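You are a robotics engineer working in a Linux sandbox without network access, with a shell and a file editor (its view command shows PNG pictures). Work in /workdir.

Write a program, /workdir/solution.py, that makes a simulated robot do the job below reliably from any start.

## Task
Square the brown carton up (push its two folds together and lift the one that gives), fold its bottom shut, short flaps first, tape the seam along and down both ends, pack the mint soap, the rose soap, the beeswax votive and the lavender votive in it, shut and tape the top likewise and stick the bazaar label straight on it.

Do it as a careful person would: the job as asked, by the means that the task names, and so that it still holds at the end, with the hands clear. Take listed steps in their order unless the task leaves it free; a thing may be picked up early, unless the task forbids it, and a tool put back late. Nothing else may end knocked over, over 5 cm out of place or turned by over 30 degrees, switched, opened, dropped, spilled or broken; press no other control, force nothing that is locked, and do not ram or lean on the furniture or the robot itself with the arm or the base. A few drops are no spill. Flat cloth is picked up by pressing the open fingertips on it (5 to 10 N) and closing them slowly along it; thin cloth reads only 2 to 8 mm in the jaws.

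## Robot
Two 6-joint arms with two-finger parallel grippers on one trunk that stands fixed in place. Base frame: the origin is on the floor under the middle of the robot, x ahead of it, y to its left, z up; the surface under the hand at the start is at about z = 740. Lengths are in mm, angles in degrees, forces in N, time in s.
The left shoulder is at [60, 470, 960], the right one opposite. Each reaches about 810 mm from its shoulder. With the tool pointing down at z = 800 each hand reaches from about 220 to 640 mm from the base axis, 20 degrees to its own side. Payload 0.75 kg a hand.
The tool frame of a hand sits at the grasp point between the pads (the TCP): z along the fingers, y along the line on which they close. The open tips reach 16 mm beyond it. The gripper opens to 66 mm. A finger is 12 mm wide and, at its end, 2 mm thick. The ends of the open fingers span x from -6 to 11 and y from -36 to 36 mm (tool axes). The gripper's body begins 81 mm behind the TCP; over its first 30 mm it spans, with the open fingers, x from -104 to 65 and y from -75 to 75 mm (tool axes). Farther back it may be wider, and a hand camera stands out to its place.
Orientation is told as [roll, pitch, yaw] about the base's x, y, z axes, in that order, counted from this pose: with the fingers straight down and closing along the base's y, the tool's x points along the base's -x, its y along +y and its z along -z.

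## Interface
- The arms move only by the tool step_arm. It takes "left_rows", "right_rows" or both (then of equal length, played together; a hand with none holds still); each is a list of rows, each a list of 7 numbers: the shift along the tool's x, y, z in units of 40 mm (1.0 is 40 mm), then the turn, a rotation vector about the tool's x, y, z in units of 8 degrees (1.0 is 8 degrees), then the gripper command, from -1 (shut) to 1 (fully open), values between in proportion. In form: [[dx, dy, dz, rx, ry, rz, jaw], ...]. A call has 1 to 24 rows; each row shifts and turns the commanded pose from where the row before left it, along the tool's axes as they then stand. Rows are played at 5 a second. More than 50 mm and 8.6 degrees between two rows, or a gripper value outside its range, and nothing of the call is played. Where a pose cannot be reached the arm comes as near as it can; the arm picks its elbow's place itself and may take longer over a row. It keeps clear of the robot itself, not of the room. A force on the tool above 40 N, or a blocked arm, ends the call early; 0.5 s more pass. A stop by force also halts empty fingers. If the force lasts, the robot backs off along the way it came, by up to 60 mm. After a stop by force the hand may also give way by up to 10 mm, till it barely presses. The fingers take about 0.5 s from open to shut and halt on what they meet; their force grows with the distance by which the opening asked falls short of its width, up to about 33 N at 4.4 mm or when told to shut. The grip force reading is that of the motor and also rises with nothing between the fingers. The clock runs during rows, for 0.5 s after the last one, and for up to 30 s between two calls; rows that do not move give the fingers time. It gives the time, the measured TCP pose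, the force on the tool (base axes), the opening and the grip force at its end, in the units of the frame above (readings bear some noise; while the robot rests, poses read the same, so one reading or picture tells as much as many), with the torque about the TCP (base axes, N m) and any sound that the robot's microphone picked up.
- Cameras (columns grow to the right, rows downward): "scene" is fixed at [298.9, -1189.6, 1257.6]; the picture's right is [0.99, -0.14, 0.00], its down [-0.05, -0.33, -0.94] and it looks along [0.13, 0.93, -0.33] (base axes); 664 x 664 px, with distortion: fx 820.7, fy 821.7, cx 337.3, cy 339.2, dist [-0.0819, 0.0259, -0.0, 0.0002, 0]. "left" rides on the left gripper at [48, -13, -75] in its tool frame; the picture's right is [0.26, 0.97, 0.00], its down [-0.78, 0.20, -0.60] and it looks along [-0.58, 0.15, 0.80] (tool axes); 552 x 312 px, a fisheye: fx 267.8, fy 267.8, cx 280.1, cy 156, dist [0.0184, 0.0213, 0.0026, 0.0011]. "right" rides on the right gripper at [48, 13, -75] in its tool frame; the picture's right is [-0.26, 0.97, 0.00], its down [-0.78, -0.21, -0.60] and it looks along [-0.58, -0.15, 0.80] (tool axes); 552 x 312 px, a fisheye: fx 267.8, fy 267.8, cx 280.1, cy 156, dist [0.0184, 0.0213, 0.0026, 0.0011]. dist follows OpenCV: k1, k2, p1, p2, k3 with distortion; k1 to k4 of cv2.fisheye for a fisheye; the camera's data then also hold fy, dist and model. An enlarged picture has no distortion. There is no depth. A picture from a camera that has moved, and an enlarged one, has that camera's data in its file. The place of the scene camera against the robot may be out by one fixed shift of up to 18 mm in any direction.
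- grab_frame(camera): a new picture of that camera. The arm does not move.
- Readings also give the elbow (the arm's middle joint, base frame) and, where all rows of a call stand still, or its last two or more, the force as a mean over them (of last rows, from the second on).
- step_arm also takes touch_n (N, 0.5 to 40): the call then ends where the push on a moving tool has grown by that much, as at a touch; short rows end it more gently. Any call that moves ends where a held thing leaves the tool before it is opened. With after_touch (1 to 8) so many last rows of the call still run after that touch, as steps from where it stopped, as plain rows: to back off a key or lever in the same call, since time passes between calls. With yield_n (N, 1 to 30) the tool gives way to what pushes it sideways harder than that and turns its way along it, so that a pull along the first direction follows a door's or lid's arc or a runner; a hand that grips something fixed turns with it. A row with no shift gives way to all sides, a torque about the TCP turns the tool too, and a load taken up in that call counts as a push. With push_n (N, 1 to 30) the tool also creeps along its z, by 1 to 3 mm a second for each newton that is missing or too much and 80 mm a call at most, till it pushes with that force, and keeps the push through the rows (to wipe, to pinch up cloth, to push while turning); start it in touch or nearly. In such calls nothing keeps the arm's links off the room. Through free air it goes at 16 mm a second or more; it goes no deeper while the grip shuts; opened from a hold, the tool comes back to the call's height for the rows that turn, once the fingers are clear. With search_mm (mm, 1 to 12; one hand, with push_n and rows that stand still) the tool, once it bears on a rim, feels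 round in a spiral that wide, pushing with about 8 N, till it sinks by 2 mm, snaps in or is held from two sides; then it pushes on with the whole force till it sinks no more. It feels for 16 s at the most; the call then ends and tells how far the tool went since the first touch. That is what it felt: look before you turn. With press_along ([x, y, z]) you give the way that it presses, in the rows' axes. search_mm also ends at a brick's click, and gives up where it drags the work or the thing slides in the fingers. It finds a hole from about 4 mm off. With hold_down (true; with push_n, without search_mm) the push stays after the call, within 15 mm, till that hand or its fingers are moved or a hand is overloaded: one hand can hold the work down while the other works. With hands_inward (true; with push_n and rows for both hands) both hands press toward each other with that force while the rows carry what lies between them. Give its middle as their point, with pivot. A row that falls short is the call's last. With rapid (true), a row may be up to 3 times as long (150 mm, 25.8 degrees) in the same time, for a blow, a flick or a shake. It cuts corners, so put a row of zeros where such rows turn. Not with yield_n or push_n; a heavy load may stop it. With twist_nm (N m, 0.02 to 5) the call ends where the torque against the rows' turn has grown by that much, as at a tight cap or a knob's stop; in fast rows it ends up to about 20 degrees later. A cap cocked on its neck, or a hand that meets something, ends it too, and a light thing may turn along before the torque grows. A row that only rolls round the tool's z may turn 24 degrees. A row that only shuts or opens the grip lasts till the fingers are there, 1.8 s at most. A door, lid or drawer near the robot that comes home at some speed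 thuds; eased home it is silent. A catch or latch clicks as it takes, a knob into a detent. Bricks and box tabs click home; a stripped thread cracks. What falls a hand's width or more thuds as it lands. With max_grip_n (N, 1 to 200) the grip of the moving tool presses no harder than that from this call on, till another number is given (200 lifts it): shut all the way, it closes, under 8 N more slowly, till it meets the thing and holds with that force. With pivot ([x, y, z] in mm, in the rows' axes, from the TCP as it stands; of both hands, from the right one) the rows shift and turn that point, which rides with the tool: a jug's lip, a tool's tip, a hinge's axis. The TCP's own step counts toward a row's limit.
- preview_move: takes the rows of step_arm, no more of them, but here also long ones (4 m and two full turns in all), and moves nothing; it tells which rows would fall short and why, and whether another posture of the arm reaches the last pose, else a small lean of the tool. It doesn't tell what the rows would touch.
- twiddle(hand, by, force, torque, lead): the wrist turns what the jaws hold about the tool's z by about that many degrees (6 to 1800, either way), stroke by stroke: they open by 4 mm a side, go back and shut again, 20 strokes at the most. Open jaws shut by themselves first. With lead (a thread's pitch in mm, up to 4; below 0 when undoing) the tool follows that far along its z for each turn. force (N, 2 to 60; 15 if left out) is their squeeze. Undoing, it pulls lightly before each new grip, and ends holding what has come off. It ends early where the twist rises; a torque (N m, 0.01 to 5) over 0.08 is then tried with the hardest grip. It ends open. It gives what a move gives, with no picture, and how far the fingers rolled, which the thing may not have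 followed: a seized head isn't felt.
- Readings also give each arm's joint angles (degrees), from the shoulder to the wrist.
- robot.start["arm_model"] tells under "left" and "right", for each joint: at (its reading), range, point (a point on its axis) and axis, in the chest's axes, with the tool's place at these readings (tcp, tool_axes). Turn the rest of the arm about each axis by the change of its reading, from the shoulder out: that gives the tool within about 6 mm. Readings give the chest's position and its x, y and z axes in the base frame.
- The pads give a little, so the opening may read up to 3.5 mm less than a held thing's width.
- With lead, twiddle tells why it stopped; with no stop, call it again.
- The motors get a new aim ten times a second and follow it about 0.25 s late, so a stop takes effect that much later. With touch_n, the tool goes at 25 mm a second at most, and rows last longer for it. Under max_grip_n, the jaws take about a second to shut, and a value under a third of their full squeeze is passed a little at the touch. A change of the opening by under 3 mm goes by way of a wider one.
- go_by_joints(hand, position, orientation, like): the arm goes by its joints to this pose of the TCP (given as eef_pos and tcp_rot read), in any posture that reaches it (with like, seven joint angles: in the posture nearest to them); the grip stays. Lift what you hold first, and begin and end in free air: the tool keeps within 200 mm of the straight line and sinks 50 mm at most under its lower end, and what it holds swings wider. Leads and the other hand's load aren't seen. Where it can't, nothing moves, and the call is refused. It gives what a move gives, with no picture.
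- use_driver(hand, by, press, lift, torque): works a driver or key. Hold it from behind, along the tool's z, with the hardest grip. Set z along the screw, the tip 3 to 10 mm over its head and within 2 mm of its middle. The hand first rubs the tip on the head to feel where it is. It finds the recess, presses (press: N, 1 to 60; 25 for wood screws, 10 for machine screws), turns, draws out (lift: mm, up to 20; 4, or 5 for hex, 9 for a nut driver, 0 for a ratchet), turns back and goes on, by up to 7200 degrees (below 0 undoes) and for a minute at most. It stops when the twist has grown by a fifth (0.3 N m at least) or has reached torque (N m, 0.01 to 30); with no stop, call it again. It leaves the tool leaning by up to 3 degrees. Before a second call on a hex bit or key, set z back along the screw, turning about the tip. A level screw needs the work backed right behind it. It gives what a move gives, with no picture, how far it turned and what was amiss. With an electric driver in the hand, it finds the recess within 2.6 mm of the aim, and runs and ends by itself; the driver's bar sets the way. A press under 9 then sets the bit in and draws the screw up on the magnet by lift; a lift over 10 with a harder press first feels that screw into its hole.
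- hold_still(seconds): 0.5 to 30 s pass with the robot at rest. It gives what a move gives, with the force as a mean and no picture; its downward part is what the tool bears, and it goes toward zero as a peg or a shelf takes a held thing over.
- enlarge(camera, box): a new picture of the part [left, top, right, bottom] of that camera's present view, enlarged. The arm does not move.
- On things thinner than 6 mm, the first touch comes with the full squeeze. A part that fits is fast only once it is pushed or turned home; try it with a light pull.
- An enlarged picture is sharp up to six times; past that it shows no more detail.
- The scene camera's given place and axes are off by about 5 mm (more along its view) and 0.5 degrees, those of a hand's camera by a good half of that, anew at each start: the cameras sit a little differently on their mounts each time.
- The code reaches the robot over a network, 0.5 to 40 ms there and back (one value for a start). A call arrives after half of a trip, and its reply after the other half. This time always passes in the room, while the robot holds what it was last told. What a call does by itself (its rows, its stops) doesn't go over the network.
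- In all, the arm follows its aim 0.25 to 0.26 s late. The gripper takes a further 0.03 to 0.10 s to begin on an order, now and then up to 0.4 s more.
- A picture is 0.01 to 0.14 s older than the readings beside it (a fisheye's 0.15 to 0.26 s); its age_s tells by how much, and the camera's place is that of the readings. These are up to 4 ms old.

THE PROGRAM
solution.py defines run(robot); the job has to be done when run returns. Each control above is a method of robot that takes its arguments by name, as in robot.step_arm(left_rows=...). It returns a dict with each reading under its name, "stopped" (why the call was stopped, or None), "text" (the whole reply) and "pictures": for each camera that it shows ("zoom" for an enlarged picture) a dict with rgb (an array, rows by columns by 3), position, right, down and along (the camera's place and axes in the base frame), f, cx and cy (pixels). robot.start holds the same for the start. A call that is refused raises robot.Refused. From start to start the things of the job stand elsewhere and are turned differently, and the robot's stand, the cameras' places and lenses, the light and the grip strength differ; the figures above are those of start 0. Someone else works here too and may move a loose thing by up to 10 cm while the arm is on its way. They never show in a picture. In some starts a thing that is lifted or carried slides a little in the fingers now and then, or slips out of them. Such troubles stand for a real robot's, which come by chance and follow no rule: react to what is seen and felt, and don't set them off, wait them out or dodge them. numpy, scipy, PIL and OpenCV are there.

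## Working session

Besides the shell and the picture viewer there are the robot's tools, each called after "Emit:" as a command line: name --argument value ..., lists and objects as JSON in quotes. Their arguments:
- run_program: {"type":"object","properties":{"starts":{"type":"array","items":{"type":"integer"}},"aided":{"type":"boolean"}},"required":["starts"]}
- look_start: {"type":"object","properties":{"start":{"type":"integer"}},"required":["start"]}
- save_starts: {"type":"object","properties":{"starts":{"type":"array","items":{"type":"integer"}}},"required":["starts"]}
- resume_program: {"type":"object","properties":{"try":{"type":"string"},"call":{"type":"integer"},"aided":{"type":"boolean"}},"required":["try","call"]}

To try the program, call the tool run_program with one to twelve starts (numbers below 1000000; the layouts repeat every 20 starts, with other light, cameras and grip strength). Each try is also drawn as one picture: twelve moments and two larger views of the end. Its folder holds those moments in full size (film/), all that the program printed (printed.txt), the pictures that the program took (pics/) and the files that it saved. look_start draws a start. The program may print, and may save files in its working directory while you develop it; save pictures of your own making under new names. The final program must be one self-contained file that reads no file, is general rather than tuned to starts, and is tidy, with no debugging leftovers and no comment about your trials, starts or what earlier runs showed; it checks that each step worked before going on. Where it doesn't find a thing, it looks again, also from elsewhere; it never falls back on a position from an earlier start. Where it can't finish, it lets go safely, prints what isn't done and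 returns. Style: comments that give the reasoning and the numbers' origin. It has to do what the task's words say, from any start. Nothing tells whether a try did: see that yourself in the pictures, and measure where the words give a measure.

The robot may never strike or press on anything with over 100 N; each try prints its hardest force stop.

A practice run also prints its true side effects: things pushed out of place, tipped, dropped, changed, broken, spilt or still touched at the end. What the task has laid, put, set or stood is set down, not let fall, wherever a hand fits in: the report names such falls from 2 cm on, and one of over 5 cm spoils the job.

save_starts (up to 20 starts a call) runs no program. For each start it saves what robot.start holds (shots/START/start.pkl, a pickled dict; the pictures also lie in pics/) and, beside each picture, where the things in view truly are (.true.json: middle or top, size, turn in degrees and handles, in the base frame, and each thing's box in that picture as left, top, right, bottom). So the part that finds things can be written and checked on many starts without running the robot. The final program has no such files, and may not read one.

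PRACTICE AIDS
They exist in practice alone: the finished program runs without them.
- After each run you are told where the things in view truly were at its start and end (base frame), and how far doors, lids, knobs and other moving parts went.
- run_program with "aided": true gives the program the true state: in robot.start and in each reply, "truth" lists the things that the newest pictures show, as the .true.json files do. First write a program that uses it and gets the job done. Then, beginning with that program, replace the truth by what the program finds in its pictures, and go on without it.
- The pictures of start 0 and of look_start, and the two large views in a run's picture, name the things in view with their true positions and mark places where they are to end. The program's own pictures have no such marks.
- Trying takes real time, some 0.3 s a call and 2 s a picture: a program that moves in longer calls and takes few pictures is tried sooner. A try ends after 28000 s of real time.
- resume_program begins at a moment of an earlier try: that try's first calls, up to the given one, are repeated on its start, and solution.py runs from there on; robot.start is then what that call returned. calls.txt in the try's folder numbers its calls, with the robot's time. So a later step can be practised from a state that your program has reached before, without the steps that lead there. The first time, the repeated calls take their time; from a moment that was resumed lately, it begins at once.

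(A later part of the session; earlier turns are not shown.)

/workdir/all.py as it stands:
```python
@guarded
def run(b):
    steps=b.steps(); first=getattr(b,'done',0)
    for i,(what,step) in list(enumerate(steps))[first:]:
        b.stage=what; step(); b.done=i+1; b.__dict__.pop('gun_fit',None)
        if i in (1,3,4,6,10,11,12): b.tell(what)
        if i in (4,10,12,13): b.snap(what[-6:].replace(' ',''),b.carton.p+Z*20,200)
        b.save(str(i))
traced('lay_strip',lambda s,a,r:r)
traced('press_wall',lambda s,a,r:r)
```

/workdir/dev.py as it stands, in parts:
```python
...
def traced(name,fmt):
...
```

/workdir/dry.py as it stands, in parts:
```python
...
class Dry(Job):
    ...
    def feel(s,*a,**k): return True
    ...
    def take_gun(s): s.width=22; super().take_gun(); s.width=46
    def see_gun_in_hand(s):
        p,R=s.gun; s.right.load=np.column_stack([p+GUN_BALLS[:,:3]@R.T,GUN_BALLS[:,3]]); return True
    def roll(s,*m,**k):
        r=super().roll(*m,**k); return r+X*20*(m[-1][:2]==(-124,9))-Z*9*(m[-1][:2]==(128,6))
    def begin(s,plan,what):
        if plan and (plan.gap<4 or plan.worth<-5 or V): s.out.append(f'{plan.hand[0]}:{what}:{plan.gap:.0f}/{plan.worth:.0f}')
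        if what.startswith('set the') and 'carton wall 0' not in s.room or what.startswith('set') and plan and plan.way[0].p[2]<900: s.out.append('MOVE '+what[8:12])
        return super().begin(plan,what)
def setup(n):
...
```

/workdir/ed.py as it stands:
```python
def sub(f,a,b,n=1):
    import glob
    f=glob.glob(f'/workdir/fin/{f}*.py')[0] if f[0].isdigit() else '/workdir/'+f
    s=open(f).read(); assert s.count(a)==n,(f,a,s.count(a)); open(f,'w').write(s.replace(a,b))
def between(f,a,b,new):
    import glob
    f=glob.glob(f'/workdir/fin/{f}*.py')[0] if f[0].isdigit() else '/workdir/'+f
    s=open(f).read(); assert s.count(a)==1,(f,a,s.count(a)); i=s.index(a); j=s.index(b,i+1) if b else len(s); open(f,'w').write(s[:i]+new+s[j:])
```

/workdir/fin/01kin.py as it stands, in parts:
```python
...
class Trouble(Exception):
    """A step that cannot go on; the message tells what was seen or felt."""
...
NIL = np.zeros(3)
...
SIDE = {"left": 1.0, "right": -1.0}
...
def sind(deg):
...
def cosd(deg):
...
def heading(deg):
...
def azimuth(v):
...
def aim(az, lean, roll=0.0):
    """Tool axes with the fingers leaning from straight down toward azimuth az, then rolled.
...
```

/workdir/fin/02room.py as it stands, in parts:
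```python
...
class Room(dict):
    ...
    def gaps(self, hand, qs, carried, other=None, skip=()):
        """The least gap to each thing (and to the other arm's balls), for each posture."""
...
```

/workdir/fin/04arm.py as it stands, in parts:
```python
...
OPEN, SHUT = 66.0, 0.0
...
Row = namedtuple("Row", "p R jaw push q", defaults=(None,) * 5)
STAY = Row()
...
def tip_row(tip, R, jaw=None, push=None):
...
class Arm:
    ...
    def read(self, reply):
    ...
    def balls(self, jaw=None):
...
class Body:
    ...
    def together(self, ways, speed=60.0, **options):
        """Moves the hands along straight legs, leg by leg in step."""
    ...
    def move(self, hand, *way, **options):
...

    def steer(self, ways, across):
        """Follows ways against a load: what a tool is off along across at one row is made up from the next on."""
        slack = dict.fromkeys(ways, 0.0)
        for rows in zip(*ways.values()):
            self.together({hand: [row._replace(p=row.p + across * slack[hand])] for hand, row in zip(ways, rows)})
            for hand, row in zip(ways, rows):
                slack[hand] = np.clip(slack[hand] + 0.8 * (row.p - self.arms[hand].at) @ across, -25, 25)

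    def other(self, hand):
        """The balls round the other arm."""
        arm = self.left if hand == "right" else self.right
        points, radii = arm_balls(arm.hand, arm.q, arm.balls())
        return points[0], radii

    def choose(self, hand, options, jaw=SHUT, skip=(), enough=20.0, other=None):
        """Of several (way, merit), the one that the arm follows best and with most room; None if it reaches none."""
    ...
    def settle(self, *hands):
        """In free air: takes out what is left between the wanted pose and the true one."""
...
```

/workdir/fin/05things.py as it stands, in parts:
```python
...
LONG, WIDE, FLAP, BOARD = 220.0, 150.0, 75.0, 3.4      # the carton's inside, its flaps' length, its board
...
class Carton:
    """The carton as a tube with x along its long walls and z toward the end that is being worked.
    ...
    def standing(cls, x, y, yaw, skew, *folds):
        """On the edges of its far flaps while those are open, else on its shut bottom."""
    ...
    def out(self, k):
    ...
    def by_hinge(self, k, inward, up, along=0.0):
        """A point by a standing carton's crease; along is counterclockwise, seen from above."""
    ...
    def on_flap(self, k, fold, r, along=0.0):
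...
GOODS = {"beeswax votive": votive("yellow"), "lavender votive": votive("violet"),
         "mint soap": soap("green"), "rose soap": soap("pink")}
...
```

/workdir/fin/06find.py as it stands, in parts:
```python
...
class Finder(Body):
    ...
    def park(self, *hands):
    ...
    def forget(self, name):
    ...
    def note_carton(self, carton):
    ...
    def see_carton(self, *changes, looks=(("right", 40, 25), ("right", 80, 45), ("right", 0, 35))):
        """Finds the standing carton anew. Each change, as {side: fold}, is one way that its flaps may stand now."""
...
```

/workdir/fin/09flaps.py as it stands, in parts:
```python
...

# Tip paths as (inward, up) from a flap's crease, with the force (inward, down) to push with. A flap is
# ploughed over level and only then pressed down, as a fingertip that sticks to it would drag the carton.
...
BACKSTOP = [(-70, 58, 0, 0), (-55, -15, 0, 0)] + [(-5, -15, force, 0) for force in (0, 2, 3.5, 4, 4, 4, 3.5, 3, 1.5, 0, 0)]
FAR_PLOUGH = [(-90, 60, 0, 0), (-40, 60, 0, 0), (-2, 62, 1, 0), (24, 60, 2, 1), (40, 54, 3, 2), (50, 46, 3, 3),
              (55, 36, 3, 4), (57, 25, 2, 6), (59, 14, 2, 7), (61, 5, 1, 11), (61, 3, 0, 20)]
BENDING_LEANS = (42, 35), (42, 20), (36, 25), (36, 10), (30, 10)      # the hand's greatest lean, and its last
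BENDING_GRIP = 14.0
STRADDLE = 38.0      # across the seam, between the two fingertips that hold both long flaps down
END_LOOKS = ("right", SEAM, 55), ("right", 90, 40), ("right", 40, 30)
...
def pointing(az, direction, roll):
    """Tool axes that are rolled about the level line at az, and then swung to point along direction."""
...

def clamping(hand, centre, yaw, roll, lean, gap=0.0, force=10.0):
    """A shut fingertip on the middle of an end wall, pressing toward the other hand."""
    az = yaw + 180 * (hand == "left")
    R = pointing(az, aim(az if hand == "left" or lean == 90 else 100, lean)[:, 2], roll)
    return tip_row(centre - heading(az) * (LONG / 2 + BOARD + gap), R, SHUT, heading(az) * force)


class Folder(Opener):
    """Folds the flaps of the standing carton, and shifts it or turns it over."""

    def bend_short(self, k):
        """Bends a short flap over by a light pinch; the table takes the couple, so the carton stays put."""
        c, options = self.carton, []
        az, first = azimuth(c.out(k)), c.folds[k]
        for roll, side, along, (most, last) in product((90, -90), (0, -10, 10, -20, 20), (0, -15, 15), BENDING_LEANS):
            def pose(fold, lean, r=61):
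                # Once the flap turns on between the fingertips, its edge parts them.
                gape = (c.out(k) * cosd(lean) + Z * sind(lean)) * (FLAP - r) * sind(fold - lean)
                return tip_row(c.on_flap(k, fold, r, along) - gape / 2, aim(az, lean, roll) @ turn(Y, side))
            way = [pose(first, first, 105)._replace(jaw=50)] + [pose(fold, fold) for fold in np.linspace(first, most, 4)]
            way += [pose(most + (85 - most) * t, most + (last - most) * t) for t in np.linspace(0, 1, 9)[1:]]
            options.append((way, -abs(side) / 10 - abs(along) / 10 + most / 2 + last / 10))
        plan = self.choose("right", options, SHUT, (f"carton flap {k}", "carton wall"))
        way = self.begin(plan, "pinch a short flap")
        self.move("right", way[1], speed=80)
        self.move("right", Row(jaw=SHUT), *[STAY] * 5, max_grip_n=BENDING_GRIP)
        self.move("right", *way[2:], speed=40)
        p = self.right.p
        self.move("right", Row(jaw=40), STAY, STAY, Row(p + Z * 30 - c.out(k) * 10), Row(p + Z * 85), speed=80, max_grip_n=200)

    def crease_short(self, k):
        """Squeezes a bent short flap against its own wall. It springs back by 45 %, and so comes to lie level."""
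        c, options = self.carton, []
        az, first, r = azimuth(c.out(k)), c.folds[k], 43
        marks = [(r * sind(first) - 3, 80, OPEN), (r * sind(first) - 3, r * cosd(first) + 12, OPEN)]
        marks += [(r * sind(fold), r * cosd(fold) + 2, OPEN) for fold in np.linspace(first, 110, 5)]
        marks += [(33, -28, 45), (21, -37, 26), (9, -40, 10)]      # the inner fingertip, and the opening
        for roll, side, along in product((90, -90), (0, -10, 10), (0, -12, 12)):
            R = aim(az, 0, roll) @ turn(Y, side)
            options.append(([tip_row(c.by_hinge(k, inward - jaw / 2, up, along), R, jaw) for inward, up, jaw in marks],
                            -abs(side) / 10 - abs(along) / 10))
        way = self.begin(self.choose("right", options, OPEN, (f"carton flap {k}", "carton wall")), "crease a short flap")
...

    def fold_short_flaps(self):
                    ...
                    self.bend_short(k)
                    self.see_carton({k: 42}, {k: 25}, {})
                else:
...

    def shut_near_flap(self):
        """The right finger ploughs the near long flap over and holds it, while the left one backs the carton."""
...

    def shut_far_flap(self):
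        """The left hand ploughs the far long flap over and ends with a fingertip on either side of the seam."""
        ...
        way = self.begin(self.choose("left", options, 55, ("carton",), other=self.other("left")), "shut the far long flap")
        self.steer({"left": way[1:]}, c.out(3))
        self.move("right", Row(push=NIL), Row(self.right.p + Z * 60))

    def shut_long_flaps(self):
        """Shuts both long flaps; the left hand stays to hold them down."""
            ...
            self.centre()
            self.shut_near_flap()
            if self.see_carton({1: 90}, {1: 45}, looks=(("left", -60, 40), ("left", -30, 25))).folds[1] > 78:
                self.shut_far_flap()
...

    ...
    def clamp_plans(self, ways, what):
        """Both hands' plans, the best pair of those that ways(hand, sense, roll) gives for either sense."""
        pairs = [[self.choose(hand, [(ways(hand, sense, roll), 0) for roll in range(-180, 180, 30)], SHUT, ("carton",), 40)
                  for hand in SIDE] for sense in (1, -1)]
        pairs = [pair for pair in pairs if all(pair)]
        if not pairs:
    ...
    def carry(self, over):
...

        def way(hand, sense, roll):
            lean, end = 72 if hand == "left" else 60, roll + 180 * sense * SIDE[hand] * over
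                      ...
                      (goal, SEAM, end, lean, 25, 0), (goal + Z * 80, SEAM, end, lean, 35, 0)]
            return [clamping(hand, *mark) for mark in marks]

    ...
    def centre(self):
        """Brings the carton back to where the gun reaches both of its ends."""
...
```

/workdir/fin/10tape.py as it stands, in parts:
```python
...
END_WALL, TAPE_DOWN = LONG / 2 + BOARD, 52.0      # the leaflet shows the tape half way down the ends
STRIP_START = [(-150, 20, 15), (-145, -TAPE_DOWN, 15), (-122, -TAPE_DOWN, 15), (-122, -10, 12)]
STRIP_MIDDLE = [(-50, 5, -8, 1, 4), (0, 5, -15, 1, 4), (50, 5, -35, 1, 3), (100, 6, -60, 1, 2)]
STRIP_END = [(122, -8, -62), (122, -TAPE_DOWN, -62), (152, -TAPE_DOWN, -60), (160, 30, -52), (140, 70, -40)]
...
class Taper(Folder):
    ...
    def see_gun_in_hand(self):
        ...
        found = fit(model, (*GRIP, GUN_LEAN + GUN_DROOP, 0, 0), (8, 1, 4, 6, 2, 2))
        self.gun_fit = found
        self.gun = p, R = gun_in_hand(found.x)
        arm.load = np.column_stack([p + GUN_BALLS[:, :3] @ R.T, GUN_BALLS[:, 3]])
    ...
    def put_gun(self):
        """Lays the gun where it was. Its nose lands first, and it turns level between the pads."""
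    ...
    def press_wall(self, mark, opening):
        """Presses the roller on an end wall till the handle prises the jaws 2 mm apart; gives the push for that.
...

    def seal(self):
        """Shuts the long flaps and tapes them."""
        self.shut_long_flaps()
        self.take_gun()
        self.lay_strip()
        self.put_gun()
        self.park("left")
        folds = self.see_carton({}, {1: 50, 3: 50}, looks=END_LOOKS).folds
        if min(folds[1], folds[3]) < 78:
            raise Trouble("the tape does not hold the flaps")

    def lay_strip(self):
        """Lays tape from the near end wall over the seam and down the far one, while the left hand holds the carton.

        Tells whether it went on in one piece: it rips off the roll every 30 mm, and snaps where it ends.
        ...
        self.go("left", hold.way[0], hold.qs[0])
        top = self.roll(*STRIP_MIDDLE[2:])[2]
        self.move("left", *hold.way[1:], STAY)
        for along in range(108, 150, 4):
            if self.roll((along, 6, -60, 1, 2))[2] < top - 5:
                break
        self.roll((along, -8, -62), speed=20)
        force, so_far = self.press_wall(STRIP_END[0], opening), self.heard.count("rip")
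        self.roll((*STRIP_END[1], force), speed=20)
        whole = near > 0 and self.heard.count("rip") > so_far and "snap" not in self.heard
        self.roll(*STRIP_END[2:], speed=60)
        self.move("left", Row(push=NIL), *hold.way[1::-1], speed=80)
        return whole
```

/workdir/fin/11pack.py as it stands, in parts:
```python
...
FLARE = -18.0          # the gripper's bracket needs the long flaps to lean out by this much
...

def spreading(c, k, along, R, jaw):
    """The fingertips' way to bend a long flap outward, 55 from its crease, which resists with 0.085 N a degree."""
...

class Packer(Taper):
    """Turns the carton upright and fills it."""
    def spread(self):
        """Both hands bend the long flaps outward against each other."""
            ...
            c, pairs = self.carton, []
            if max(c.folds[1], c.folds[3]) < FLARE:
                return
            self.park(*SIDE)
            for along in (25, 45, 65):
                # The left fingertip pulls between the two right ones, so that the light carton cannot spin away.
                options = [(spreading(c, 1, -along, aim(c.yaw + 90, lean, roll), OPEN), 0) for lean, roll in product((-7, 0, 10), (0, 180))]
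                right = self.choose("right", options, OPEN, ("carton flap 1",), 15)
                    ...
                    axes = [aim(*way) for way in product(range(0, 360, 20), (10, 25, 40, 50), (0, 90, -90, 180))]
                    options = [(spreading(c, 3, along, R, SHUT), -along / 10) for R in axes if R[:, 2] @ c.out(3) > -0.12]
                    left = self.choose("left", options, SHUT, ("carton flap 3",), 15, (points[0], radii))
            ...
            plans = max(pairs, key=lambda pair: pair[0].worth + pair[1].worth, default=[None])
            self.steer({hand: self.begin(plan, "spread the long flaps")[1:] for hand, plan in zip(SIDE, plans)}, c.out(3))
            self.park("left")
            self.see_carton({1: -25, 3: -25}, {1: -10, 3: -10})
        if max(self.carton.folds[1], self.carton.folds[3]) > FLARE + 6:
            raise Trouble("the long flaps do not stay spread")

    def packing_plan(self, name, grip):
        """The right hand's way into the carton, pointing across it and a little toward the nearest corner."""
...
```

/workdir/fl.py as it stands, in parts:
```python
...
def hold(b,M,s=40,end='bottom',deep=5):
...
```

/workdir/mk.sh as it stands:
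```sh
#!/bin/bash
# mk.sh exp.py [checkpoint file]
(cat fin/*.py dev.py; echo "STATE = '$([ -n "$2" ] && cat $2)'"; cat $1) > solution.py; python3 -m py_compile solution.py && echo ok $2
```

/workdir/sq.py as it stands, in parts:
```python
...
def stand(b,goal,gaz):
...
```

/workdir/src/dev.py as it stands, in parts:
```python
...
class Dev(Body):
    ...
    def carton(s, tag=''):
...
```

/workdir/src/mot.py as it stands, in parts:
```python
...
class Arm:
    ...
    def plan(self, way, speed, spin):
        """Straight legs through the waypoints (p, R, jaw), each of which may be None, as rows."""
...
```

```bash
cd /workdir
cat > /tmp/e1.py <<'E'
from ed import *
between('09','# Tip paths as (inward, up)','FAR_PLOUGH','''# Tip paths as (inward, up) from a flap's crease. Once a flap is half over, a fingertip presses it down,
# with the hand at these leans so that it clears the crease.
PRESSING = [(62, 50, 74), (62, 34, 66), (60, 18, 58), (58, 4, 52)]
# With the forces (inward, down). The flap is ploughed over level first, as a fingertip that sticks drags the carton.
''')
between('09','BENDING_LEANS = ','STRADDLE','')
between('09','    def bend_short','    def crease_short','''    def tip_over(self, hand, k, along, last_force):
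        """Lays a finger nearly level on a flap's top edge, drags the flap over and stays pressing it down.

        Pushed from the side, the light carton would slide or shear; pressed from above, the table holds it.
        """
        c, options = self.carton, []
        first, force = min(c.folds[k], 40), 10 if k % 2 else 7      # what buckles a flap that wide, and half as much again
        folds = np.linspace(first, 40, int((40 - first) / 10) + 2)
        for yaw, flat, roll in product(range(-30, 31, 10), (88, 81, 74), (0, 180)):
            def mark(inward, up, lean, push=0):
                return tip_row(c.by_hinge(k, inward, up, along), aim(azimuth(-c.out(k)) + yaw, lean, roll), SHUT, -Z * push)

            def on_edge(fold, lift, push=0):
                # The finger's lower edge begins 6 below its tip, and lies level at a lean of 72.
                ahead = np.interp(fold, (first, max(first, 15) + 0.1, 41), (16, 22, 10))
                return mark(FLAP * sind(fold) + ahead, FLAP * cosd(fold) + 6 + ahead * sind(flat - 72) + lift, flat, push)
            way = [on_edge(first, 35), on_edge(first, 9)] + [on_edge(fold, 0, force) for fold in folds]
            way += [mark(*each, push) for each, push in zip(PRESSING, (force, force, force + 2, last_force))]
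            options.append((way, -abs(yaw) / 5 + (flat - 88) * (2 if first < -8 else 0.5)))
        self.park(*set(SIDE) - {hand})
        way = self.begin(self.choose(hand, options, SHUT, (f"carton flap {k}",), 10), "tip a flap over")
        self.move(hand, way[1])
        self.settle(hand)
        off = self.arms[hand].at[2] - way[2].p[2] if self.feel(hand, -Z, 18, step=2, lag=2) else 0.0
        self.move(hand, *(row._replace(p=row.p + Z * off) for row in way[2:-4]), *way[-4:], STAY, speed=35)
        return way

    def bend_short(self, k):
        """Bends a short flap down level, from where it springs half way back."""
        hand = "right" if k else "left"
        way = self.tip_over(hand, k, 0, 11)
        self.move(hand, *(row._replace(push=NIL) for row in way[-2:-5:-1]), Row(way[-4].p + Z * 55), speed=60)
        self.park("left")

''')
sub('09','''self.see_carton({k: 42}, {k: 25}, {})''','''self.see_carton({k: 45}, {k: 20}, {})''')
between('09','    def shut_near_flap','    def shut_far_flap','')
sub('09','''            self.shut_near_flap()
''','''            self.tip_over("right", 1, -15, 18)
''')
sub('09','''self.steer({"left": way[1:]}, c.out(3))''','''self.steer("left", way[1:], c.out(3))''')
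between('04','    def steer','    def other','''    def steer(self, hand, way, across):
        """Follows a way against a load: what the tool is off along across at one row is made up from the next on."""
        slack = 0.0
        for row in way:
            self.move(hand, row._replace(p=row.p + across * slack))
            slack = np.clip(slack + 0.8 * (row.p - self.arms[hand].at) @ across, -25, 25)

''')
# the left hand may point more along -y, to keep off the robot's stand
between('09','def clamping','class Folder','''def clamping(hand, swing, centre, yaw, roll, lean, gap=0.0, force=10.0):
    """A shut fingertip on the middle of an end wall, pressing toward the other hand; unless level, it is swung aside."""
    az = yaw + 180 * (hand == "left")
    R = pointing(az, aim(az - swing * (lean < 90), lean)[:, 2], roll)
    return tip_row(centre - heading(az) * (LONG / 2 + BOARD + gap), R, SHUT, heading(az) * force)


''')
sub('09','''        """Both hands' plans, the best pair of those that ways(hand, sense, roll) gives for either sense."""
        pairs = [[self.choose(hand, [(ways(hand, sense, roll), 0) for roll in range(-180, 180, 30)], SHUT, ("carton",), 40)
                  for hand in SIDE] for sense in (1, -1)]
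''','''        """Both hands' plans, the best pair of those that ways(hand, sense, swing, roll) gives for either sense."""
        # The right wrist cannot point along the seam, and the left one has to keep off the robot's stand.
        swings = {"left": (0, 15, 30), "right": (33,)}
        pairs = [[self.choose(hand, [(ways(hand, sense, swing, roll), -swing / 2)
                                     for swing, roll in product(swings[hand], range(-180, 180, 30))], SHUT, ("carton",), 30)
                  for hand in SIDE] for sense in (1, -1)]
''')
sub('09','def way(hand, sense, roll):','def way(hand, sense, swing, roll):')
sub('09','clamping(hand, *mark)','clamping(hand, swing, *mark)')
# spreading
between('11','def spreading','class Packer','''def spreading(c, k, along, R, jaw, r):
    """The fingertips' way to bend a long flap outward, r from its crease, which resists with 200 to 450 N mm."""
    way = [tip_row(c.by_hinge(k, 22, up, along), R, jaw, NIL) for up in (110, r)]
    for fold, moment in (0, 0), (-8, 200), (-20, 290), (-35, 380), (-48, 450), (-48, 450), (-32, 150), (-15, 0):
        normal = c.out(k) * cosd(fold) + Z * sind(fold)
        way.append(tip_row(c.on_flap(k, fold, r, along) - normal * 5, R, jaw, normal * moment / r))
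    return way + [tip_row(c.by_hinge(k, 8, up, along), R, jaw, NIL) for up in (60, 110)]


''')
sub('11','aim(c.yaw + 90, lean, roll), OPEN), 0)','aim(c.yaw + 90, lean, roll), OPEN, 60), 0)')
sub('11','spreading(c, 3, along, R, SHUT)','spreading(c, 3, along, R, SHUT, 50)')
sub('11','''            self.steer({hand: self.begin(plan, "spread the long flaps")[1:] for hand, plan in zip(SIDE, plans)}, c.out(3))
''','''            ways = {hand: self.begin(plan, "spread the long flaps")[1:] for hand, plan in zip(SIDE, plans)}
            for rows in zip(*ways.values()):
                self.together({hand: [row] for hand, row in zip(ways, rows)}, speed=40)
''')
sub('11','''            if max(c.folds[1], c.folds[3]) < FLARE:
                return
''','''            if max(c.folds[1], c.folds[3]) < FLARE:
                break
''')
sub('11','''            raise Trouble("the long flaps do not stay spread")
''','''            raise Trouble("the long flaps do not stay spread")
        self.centre()
''')
# tape
sub('10','''STRIP_MIDDLE = [(-50, 5, -8, 1, 4), (0, 5, -15, 1, 4), (50, 5, -35, 1, 3), (100, 6, -60, 1, 2)]''',
'''STRIP_MIDDLE = [(-50, 5, -8, 1, 4), (0, 5, -15, 1, 4), (88, 5, -15, 1, 4), (88, 3, -60, 0, 3)]''')
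between('10','''        top = self.roll(*STRIP_MIDDLE[2:])[2]''','''        whole = near''','''        self.roll(*STRIP_MIDDLE[2:])
        self.move("left", *hold.way[1:], STAY)
        # Tilted, the gun gives much more, and has to be pressed deeper.
        for up in range(0, -25, -3):
            top = self.roll((90, up, -60, 0, 3))[2]
            if self.right.opening > opening + 1.1:
                break
        for along in range(100, 150, 4):
            below = top - self.roll((along, up, -60, 0, 3))[2]
            if below > 5:
                break
        # The roller has dropped off the corner. The tape bridges the gap only if the wall is met close below that.
        up -= 6 + self.roll((along, up, -62), speed=20)[2]
        force, so_far = self.press_wall((122, up, -62), opening), self.heard.count("rip")
        self.roll((122, up + 8 - TAPE_DOWN, -62, force), speed=20)
''')
between('10','    def seal','    def lay_strip','''    def seal(self):
        """Shuts the long flaps and tapes them; a strip that broke off is covered by a whole one."""
        for _ in range(3):
            self.shut_long_flaps()
            self.take_gun()
            whole = self.lay_strip()
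            self.put_gun()
            self.park("left")
            folds = self.see_carton({}, {1: 45, 3: 45}, looks=END_LOOKS).folds
            if whole and min(folds[1], folds[3]) > 78:
                return
        raise Trouble("the tape does not go on in one piece")

''')
sub('10','''        self.gun_fit = found
''','')
E
python3 /tmp/e1.py && sed -i 's/r+X\*20\*(m\[-1\]\[:2\]==(-124,9))-Z\*9\*(m\[-1\]\[:2\]==(128,6))/r+X*20*(m[-1][:2]==(-122,9))-Z*9*(m[-1][0]==124)/' dry.py && python3 - <<'E'
from ed import *
sub('dry.py',"    def see_gun_in_hand","    def lay_strip(s): super().lay_strip(); return True\n    def see_gun_in_hand")
sub('dry.py',"        r=super().roll(*m,**k);","        s.width=24 if m[-1][:2]==(90,-9) else 22; r=super().roll(*m,**k);")
E
(V=1 python3 dry.py 0 & V=1 python3 dry.py 9; wait) | fold -w 220
```

```text
0 20s sim 430 l:reach the left fold:8/4 | r:reach the right fold:12/11 | r:pinch the carton's flap:43/14 | l:tip a flap over:-3/-16 | r:crease a short flap:7/4 | r:tip a flap over:13/8 | r:crease a short flap:7/4 | r:tip
 a flap over:10/3 | l:shut the far long flap:-6/-20 | r:grip the tape gun:27/13 | r:run the tape gun over the carton:97/19 | r:lay the tape gun down:45/13 | l:turn the carton over:28/12 | r:turn the carton over:22/4 | l:
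spread the long flaps:17/2 | r:spread the long flaps:38/14 | l:grip the mint soap:23/10 | l:grip the mint soap:23/11 | l:grip the mint soap:23/11 | l:grip the mint soap:23/11 | TROUBLE pack the mint soap: the mint soap c
ould not be taken
9 50s sim 533 l:grip the lavender votive:23/11 | l:set the lavender votive down:11/9 | MOVE lave | l:reach the left fold:12/3 | r:reach the right fold:12/6 | r:pinch the carton's flap:15/12 | l:tip a flap over:-3/-16 | r
:crease a short flap:7/4 | r:tip a flap over:13/8 | r:crease a short flap:7/4 | r:tip a flap over:10/3 | l:shut the far long flap:-6/-20 | r:grip the tape gun:27/18 | r:run the tape gun over the carton:97/19 | r:lay the 
tape gun down:45/18 | l:turn the carton over:26/10 | r:turn the carton over:65/13 | l:spread the long flaps:17/2 | r:spread the long flaps:38/14 | r:grip the mint soap:12/10 | r:grip the mint soap:12/10 | r:grip the mint
 soap:12/10 | r:grip the mint soap:12/10 | r:grip the mint soap:12/10 | r:grip the mint soap:12/10 | TROUBLE pack the mint soap: the mint soap could not be packed
```

```bash
cd /workdir; python3 - <<'E'
from ed import *
sub('dry.py',"super().lay_strip(); return True","super().lay_strip(); s.width=46; return True")
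sub('dry.py',"s.out.append(f'{plan.hand[0]}:{what}:{plan.gap:.0f}/{plan.worth:.0f}')","s.out.append(f'{plan.hand[0]}:{what}:{plan.gap:.0f}/{plan.worth:.0f}'+(s.why(plan) if V else ''))")
sub('dry.py',"    def begin(","""    def why(s,plan):
        g=s.room.gaps(plan.hand,plan.qs,s.arms[plan.hand].balls(plan.way[-1].jaw or 0),s.other(plan.hand)); z=plan.way[0].R
        return f' az{azimuth(z[:,2]):.0f} lean{np.degrees(np.arccos(-z[2,2])):.0f} x{z[2,0]:.1f} '+' '.join(f'{n[-7:]}={v.min():.0f}@{v.argmin()}/{len(v)}' for n,v in g.items() if v.min()<8)
    def begin(""")
E
cat > /tmp/d1.py <<'E'
import sys; sys.argv=sys.argv[:1]
exec(open('/workdir/dry.py').read().split("if __name__")[0]); V=1
for x,y,yaw,folds in (400,-195,133,[0]*8),(430,-195,133,[0]*8),(400,-195,133,[0,-25,0,-25]+[90]*4),(430,-180,128,[0,-25,0,-25]+[90]*4):
    b=setup(0)
    for n in ['flat carton',*GOODS]: b.forget(n)
    b.edges=(x-85,300)
    b.note_carton(Carton.standing(x,y,yaw,88,*folds))
    try: b.fold_short_flaps(); b.shut_long_flaps()
    except Trouble as e: print(e)
    print(x,y,yaw,folds[1]); print('\n'.join('   '+o for o in b.out if 'crease' not in o))
E
python3 /tmp/d1.py
```

```text
400 -195 133 0
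   l:tip a flap over:13/-3 az-49 lean88 x1.0  flap 0=-10@13/14
   r:tip a flap over:-2/-10 az121 lean88 x-1.0  flap 1=-2@13/14  flap 2=-13@13/14
   r:tip a flap over:17/3 az63 lean88 x-1.0  flap 1=-15@9/14
   l:shut the far long flap:36/17 az-92 lean60 x0.9  flap 0=4@13/14  flap 1=0@13/14  flap 3=-17@10/14
430 -195 133 0
   l:tip a flap over:13/-7 az-49 lean88 x1.0  flap 0=-10@13/14
   r:tip a flap over:-2/-10 az121 lean88 x-1.0  flap 1=-2@13/14  flap 2=-13@13/14
   r:tip a flap over:17/4 az63 lean88 x-1.0  flap 1=-15@9/14
   l:shut the far long flap:26/18 az-82 lean55 x0.8  flap 0=5@13/14  flap 1=0@13/14  flap 3=-14@8/14
400 -195 133 -25
   l:tip a flap over:18/6 az-39 lean88 x1.0  flap 0=-13@13/14
   r:tip a flap over:18/6 az121 lean88 x-1.0  flap 2=-13@13/14
   r:tip a flap over:18/4 az53 lean88 x1.0  flap 1=-18@14/16
   l:shut the far long flap:31/17 az-92 lean60 x0.9  flap 0=4@13/14  flap 1=0@13/14  flap 3=-13@13/14
430 -180 128 -25
   l:tip a flap over:3/-2 az-34 lean88 x1.0  flap 0=-15@9/14  flap 1=3@13/14
   r:tip a flap over:19/8 az126 lean88 x-1.0  flap 2=-10@13/14
   r:tip a flap over:15/5 az18 lean88 x1.0  flap 1=-19@15/16
   l:shut the far long flap:15/12 az-97 lean60 x0.9  flap 0=4@13/14  flap 1=0@13/14  flap 3=-13@13/14
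```

```bash
cd /workdir; python3 - <<'E'
from ed import *
sub('09','def tip_over(self, hand, k, along, last_force):','def tip_over(self, hand, k, alongs, last_force):')
sub('09','for yaw, flat, roll in product(range(-30, 31, 10), (88, 81, 74), (0, 180)):','for along, yaw, flat, roll in product(alongs, range(-30, 31, 10), (88, 81, 74), (0, 180)):')
sub('09','options.append((way, -abs(yaw) / 5 + (flat','options.append((way, -abs(along) / 10 - abs(yaw) / 5 + (flat')
sub('09','self.tip_over(hand, k, 0, 11)','self.tip_over(hand, k, (0, -15, 15), 11)')
sub('09','self.tip_over("right", 1, -15, 18)','self.tip_over("right", 1, (0,), 18)')
E
(V=1 python3 dry.py 0 > /tmp/o0 & V=1 python3 dry.py 9 > /tmp/o9; wait); cat /tmp/o0 | tr '|' '\n' | cut -c1-150; tr '|' '\n' < /tmp/o9 | grep -E "tip|far|TROU|lab"
```

```text
0 42s sim 916 l:reach the left fold:8/4 az-82 lean32 x-0.0 table=0@3/6  carton=3@4/6 
 r:reach the right fold:12/11 az83 lean32 x-0.0 table=-0@3/19  carton=5@3/19 
 r:pinch the carton's flap:43/14 az-7 lean66 x-0.0  flap 1=-13@6/33 
 l:tip a flap over:2/-5 az-37 lean88 x1.0  flap 0=-15@9/14  flap 1=2@13/14 
 r:crease a short flap:7/4 az0 lean0 x0.0  wall 0=-12@9/11  flap 0=-12@9/11  flap 1=7@10/11 
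 r:tip a flap over:13/8 az123 lean88 x-1.0  flap 2=-10@13/14 
 r:crease a short flap:7/4 az0 lean0 x0.0  wall 2=-12@9/11  flap 2=-12@9/11  flap 3=7@10/11 
 r:tip a flap over:18/4 az63 lean88 x-1.0  flap 1=-15@9/14 
 l:shut the far long flap:30/17 az-92 lean60 x0.9  flap 0=5@14/15  flap 1=0@14/15  flap 3=-17@11/15 
 r:grip the tape gun:27/13 az22 lean42 x0.7 ape gun=-18@5/9 
 r:run the tape gun over the carton:97/19 az62 lean40 x-0.6  wall 0=-21@26/41  flap 0=-28@22/41  flap 1=-31@22/41  wall 2=-29@7/41  flap 2=-30@8/41  f
 r:lay the tape gun down:45/13 az22 lean42 x0.7  
 l:turn the carton over:28/12 az-77 lean72 x0.5  wall 0=-1@43/50  flap 0=1@9/50  wall 3=8@38/50  flap 3=6@38/50 
 r:turn the carton over:22/4 az100 lean60 x-0.5  flap 1=-3@10/50  wall 2=-7@8/50  flap 2=-3@9/50 
 l:spread the long flaps:17/2 az-40 lean40 x0.6  flap 3=-10@4/15 
 r:spread the long flaps:38/14 az43 lean7 x-0.1  flap 1=-5@3/14 
 l:grip the mint soap:23/10 az170 lean28 x-0.5 nt soap=-18@3/7 
 l:set the mint soap down:23/9 az-105 lean28 x-0.5 table=-27@3/4 
 MOVE mint 
 r:grip the mint soap:23/11 az75 lean26 x-0.4 nt soap=-18@3/7 
 r:set the mint soap down:6/-9 az69 lean26 x-0.4 table=-20@7/8  wall 0=-29@7/8  wall 1=-11@7/8  flap 1=6@6/8  wall 3=-24@7/8 
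 l:grip the rose soap:23/8 az78 lean15 x-0.3 table=8@3/7 se soap=-18@3/7 
 l:set the rose soap down:23/9 az-105 lean15 x-0.3 table=-27@3/4 
 MOVE rose 
 r:grip the rose soap:23/11 az75 lean26 x-0.4 se soap=-18@3/7 
 r:set the rose soap down:6/1 az-111 lean26 x-0.4 table=-20@7/8  wall 1=-24@7/8  wall 2=-29@7/8  wall 3=-11@7/8  flap 3=6@6/8 nt soap=0@7/8 
 l:grip the beeswax votive:29/11 az-86 lean28 x-0.5  votive=-22@3/7 
 l:set the beeswax votive down:29/9 az-105 lean28 x-0.5 table=-16@3/4 
 MOVE bees 
 r:grip the beeswax votive:28/11 az90 lean26 x-0.4  votive=-22@3/7 
 r:set the beeswax votive down:3/-13 az18 lean26 x-0.4 table=-9@7/8  wall 2=-18@7/8  wall 3=-13@7/8  flap 3=-3@4/8 se soap=2@7/8 
 l:grip the lavender votive:10/3 az3 lean31 x-0.4  votive=-22@3/7 
 l:set the lavender votive down:29/9 az-105 lean24 x-0.4 table=-15@3/4 
 MOVE lave 
 r:grip the lavender votive:25/11 az85 lean26 x-0.4  votive=-22@3/7 
 r:set the lavender votive down:3/-1 az-162 lean26 x-0.4 table=-9@7/8  wall 0=-18@7/8  wall 1=-13@7/8  flap 1=-3@4/8 nt soap=2@7/8 
 l:tip a flap over:19/8 az-37 lean88 x1.0  flap 0=-10@13/14 
 r:crease a short flap:20/16 az53 lean10 x-0.2  wall 0=-12@9/11  flap 0=-15@9/11 
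 r:tip a flap over:13/3 az123 lean88 x-1.0  flap 2=-15@9/14 
 r:crease a short flap:20/14 az-127 lean10 x-0.2  wall 2=-12@9/11  flap 2=-15@9/11 
 r:tip a flap over:18/6 az53 lean88 x1.0  flap 1=-18@14/16 
 l:shut the far long flap:54/17 az-92 lean60 x0.9  wall 0=7@13/14  flap 0=4@13/14  flap 1=1@13/14  flap 3=-13@13/14 
 r:grip the tape gun:27/13 az22 lean42 x0.7 ape gun=-18@5/9 
 r:run the tape gun over the carton:41/19 az62 lean40 x-0.6  wall 0=-21@26/41  flap 0=-28@22/41  flap 1=-31@22/41  wall 2=-29@7/41  flap 2=-30@8/41  f
 r:lay the tape gun down:45/13 az22 lean42 x0.7  
 l:lay the label on:50/8 az-36 lean70 x0.1  flap 0=-38@7/11  flap 1=-19@6/11  flap 2=-41@5/11  wall 3=4@8/11  flap 3=-46@4/11 nt soap=-5@8/11 se soap=
 r:rub the label down:48/19 az133 lean15 x-0.3  flap 1=-0@4/6  flap 2=4@5/6  flap 3=-1@4/6
 l:tip a flap over:2/-5 az-37 lean88 x1.0  flap 0=-15@9/14  flap 1=2@13/14 
 r:tip a flap over:13/8 az123 lean88 x-1.0  flap 2=-10@13/14 
 r:tip a flap over:18/4 az63 lean88 x-1.0  flap 1=-15@9/14 
 l:shut the far long flap:30/17 az-92 lean60 x0.9  flap 0=5@14/15  flap 1=0@14/15  flap 3=-17@11/15 
 l:tip a flap over:19/8 az-37 lean88 x1.0  flap 0=-10@13/14 
 r:tip a flap over:13/3 az123 lean88 x-1.0  flap 2=-15@9/14 
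 r:tip a flap over:18/6 az53 lean88 x1.0  flap 1=-18@14/16 
 l:shut the far long flap:54/17 az-92 lean60 x0.9  wall 0=7@13/14  flap 0=4@13/14  flap 1=1@13/14  flap 3=-13@13/14 
 l:lay the label on:49/1 az-89 lean75 x0.2  flap 0=-38@7/11  flap 1=-19@7/11  flap 2=-41@5/11  wall 3=2@6/11  flap 3=-46@4/11 nt soap=-5@8/11 se soap=-8@6/11  votive=-20@6/11 her arm=-23@2/11 
 r:rub the label down:47/19 az133 lean15 x-0.3  flap 1=-0@4/6  flap 2=4@5/6  flap 3=-1@4/6
```

```bash
cd /workdir; python3 - <<'E'
from ed import *
sub('all.py',"traced('press_wall',lambda s,a,r:r)","traced('press_wall',lambda s,a,r:r)\ntraced('feel',lambda s,a,r:r) if 0 else 0")
E
./mk.sh all.py
```

```text
ok
```

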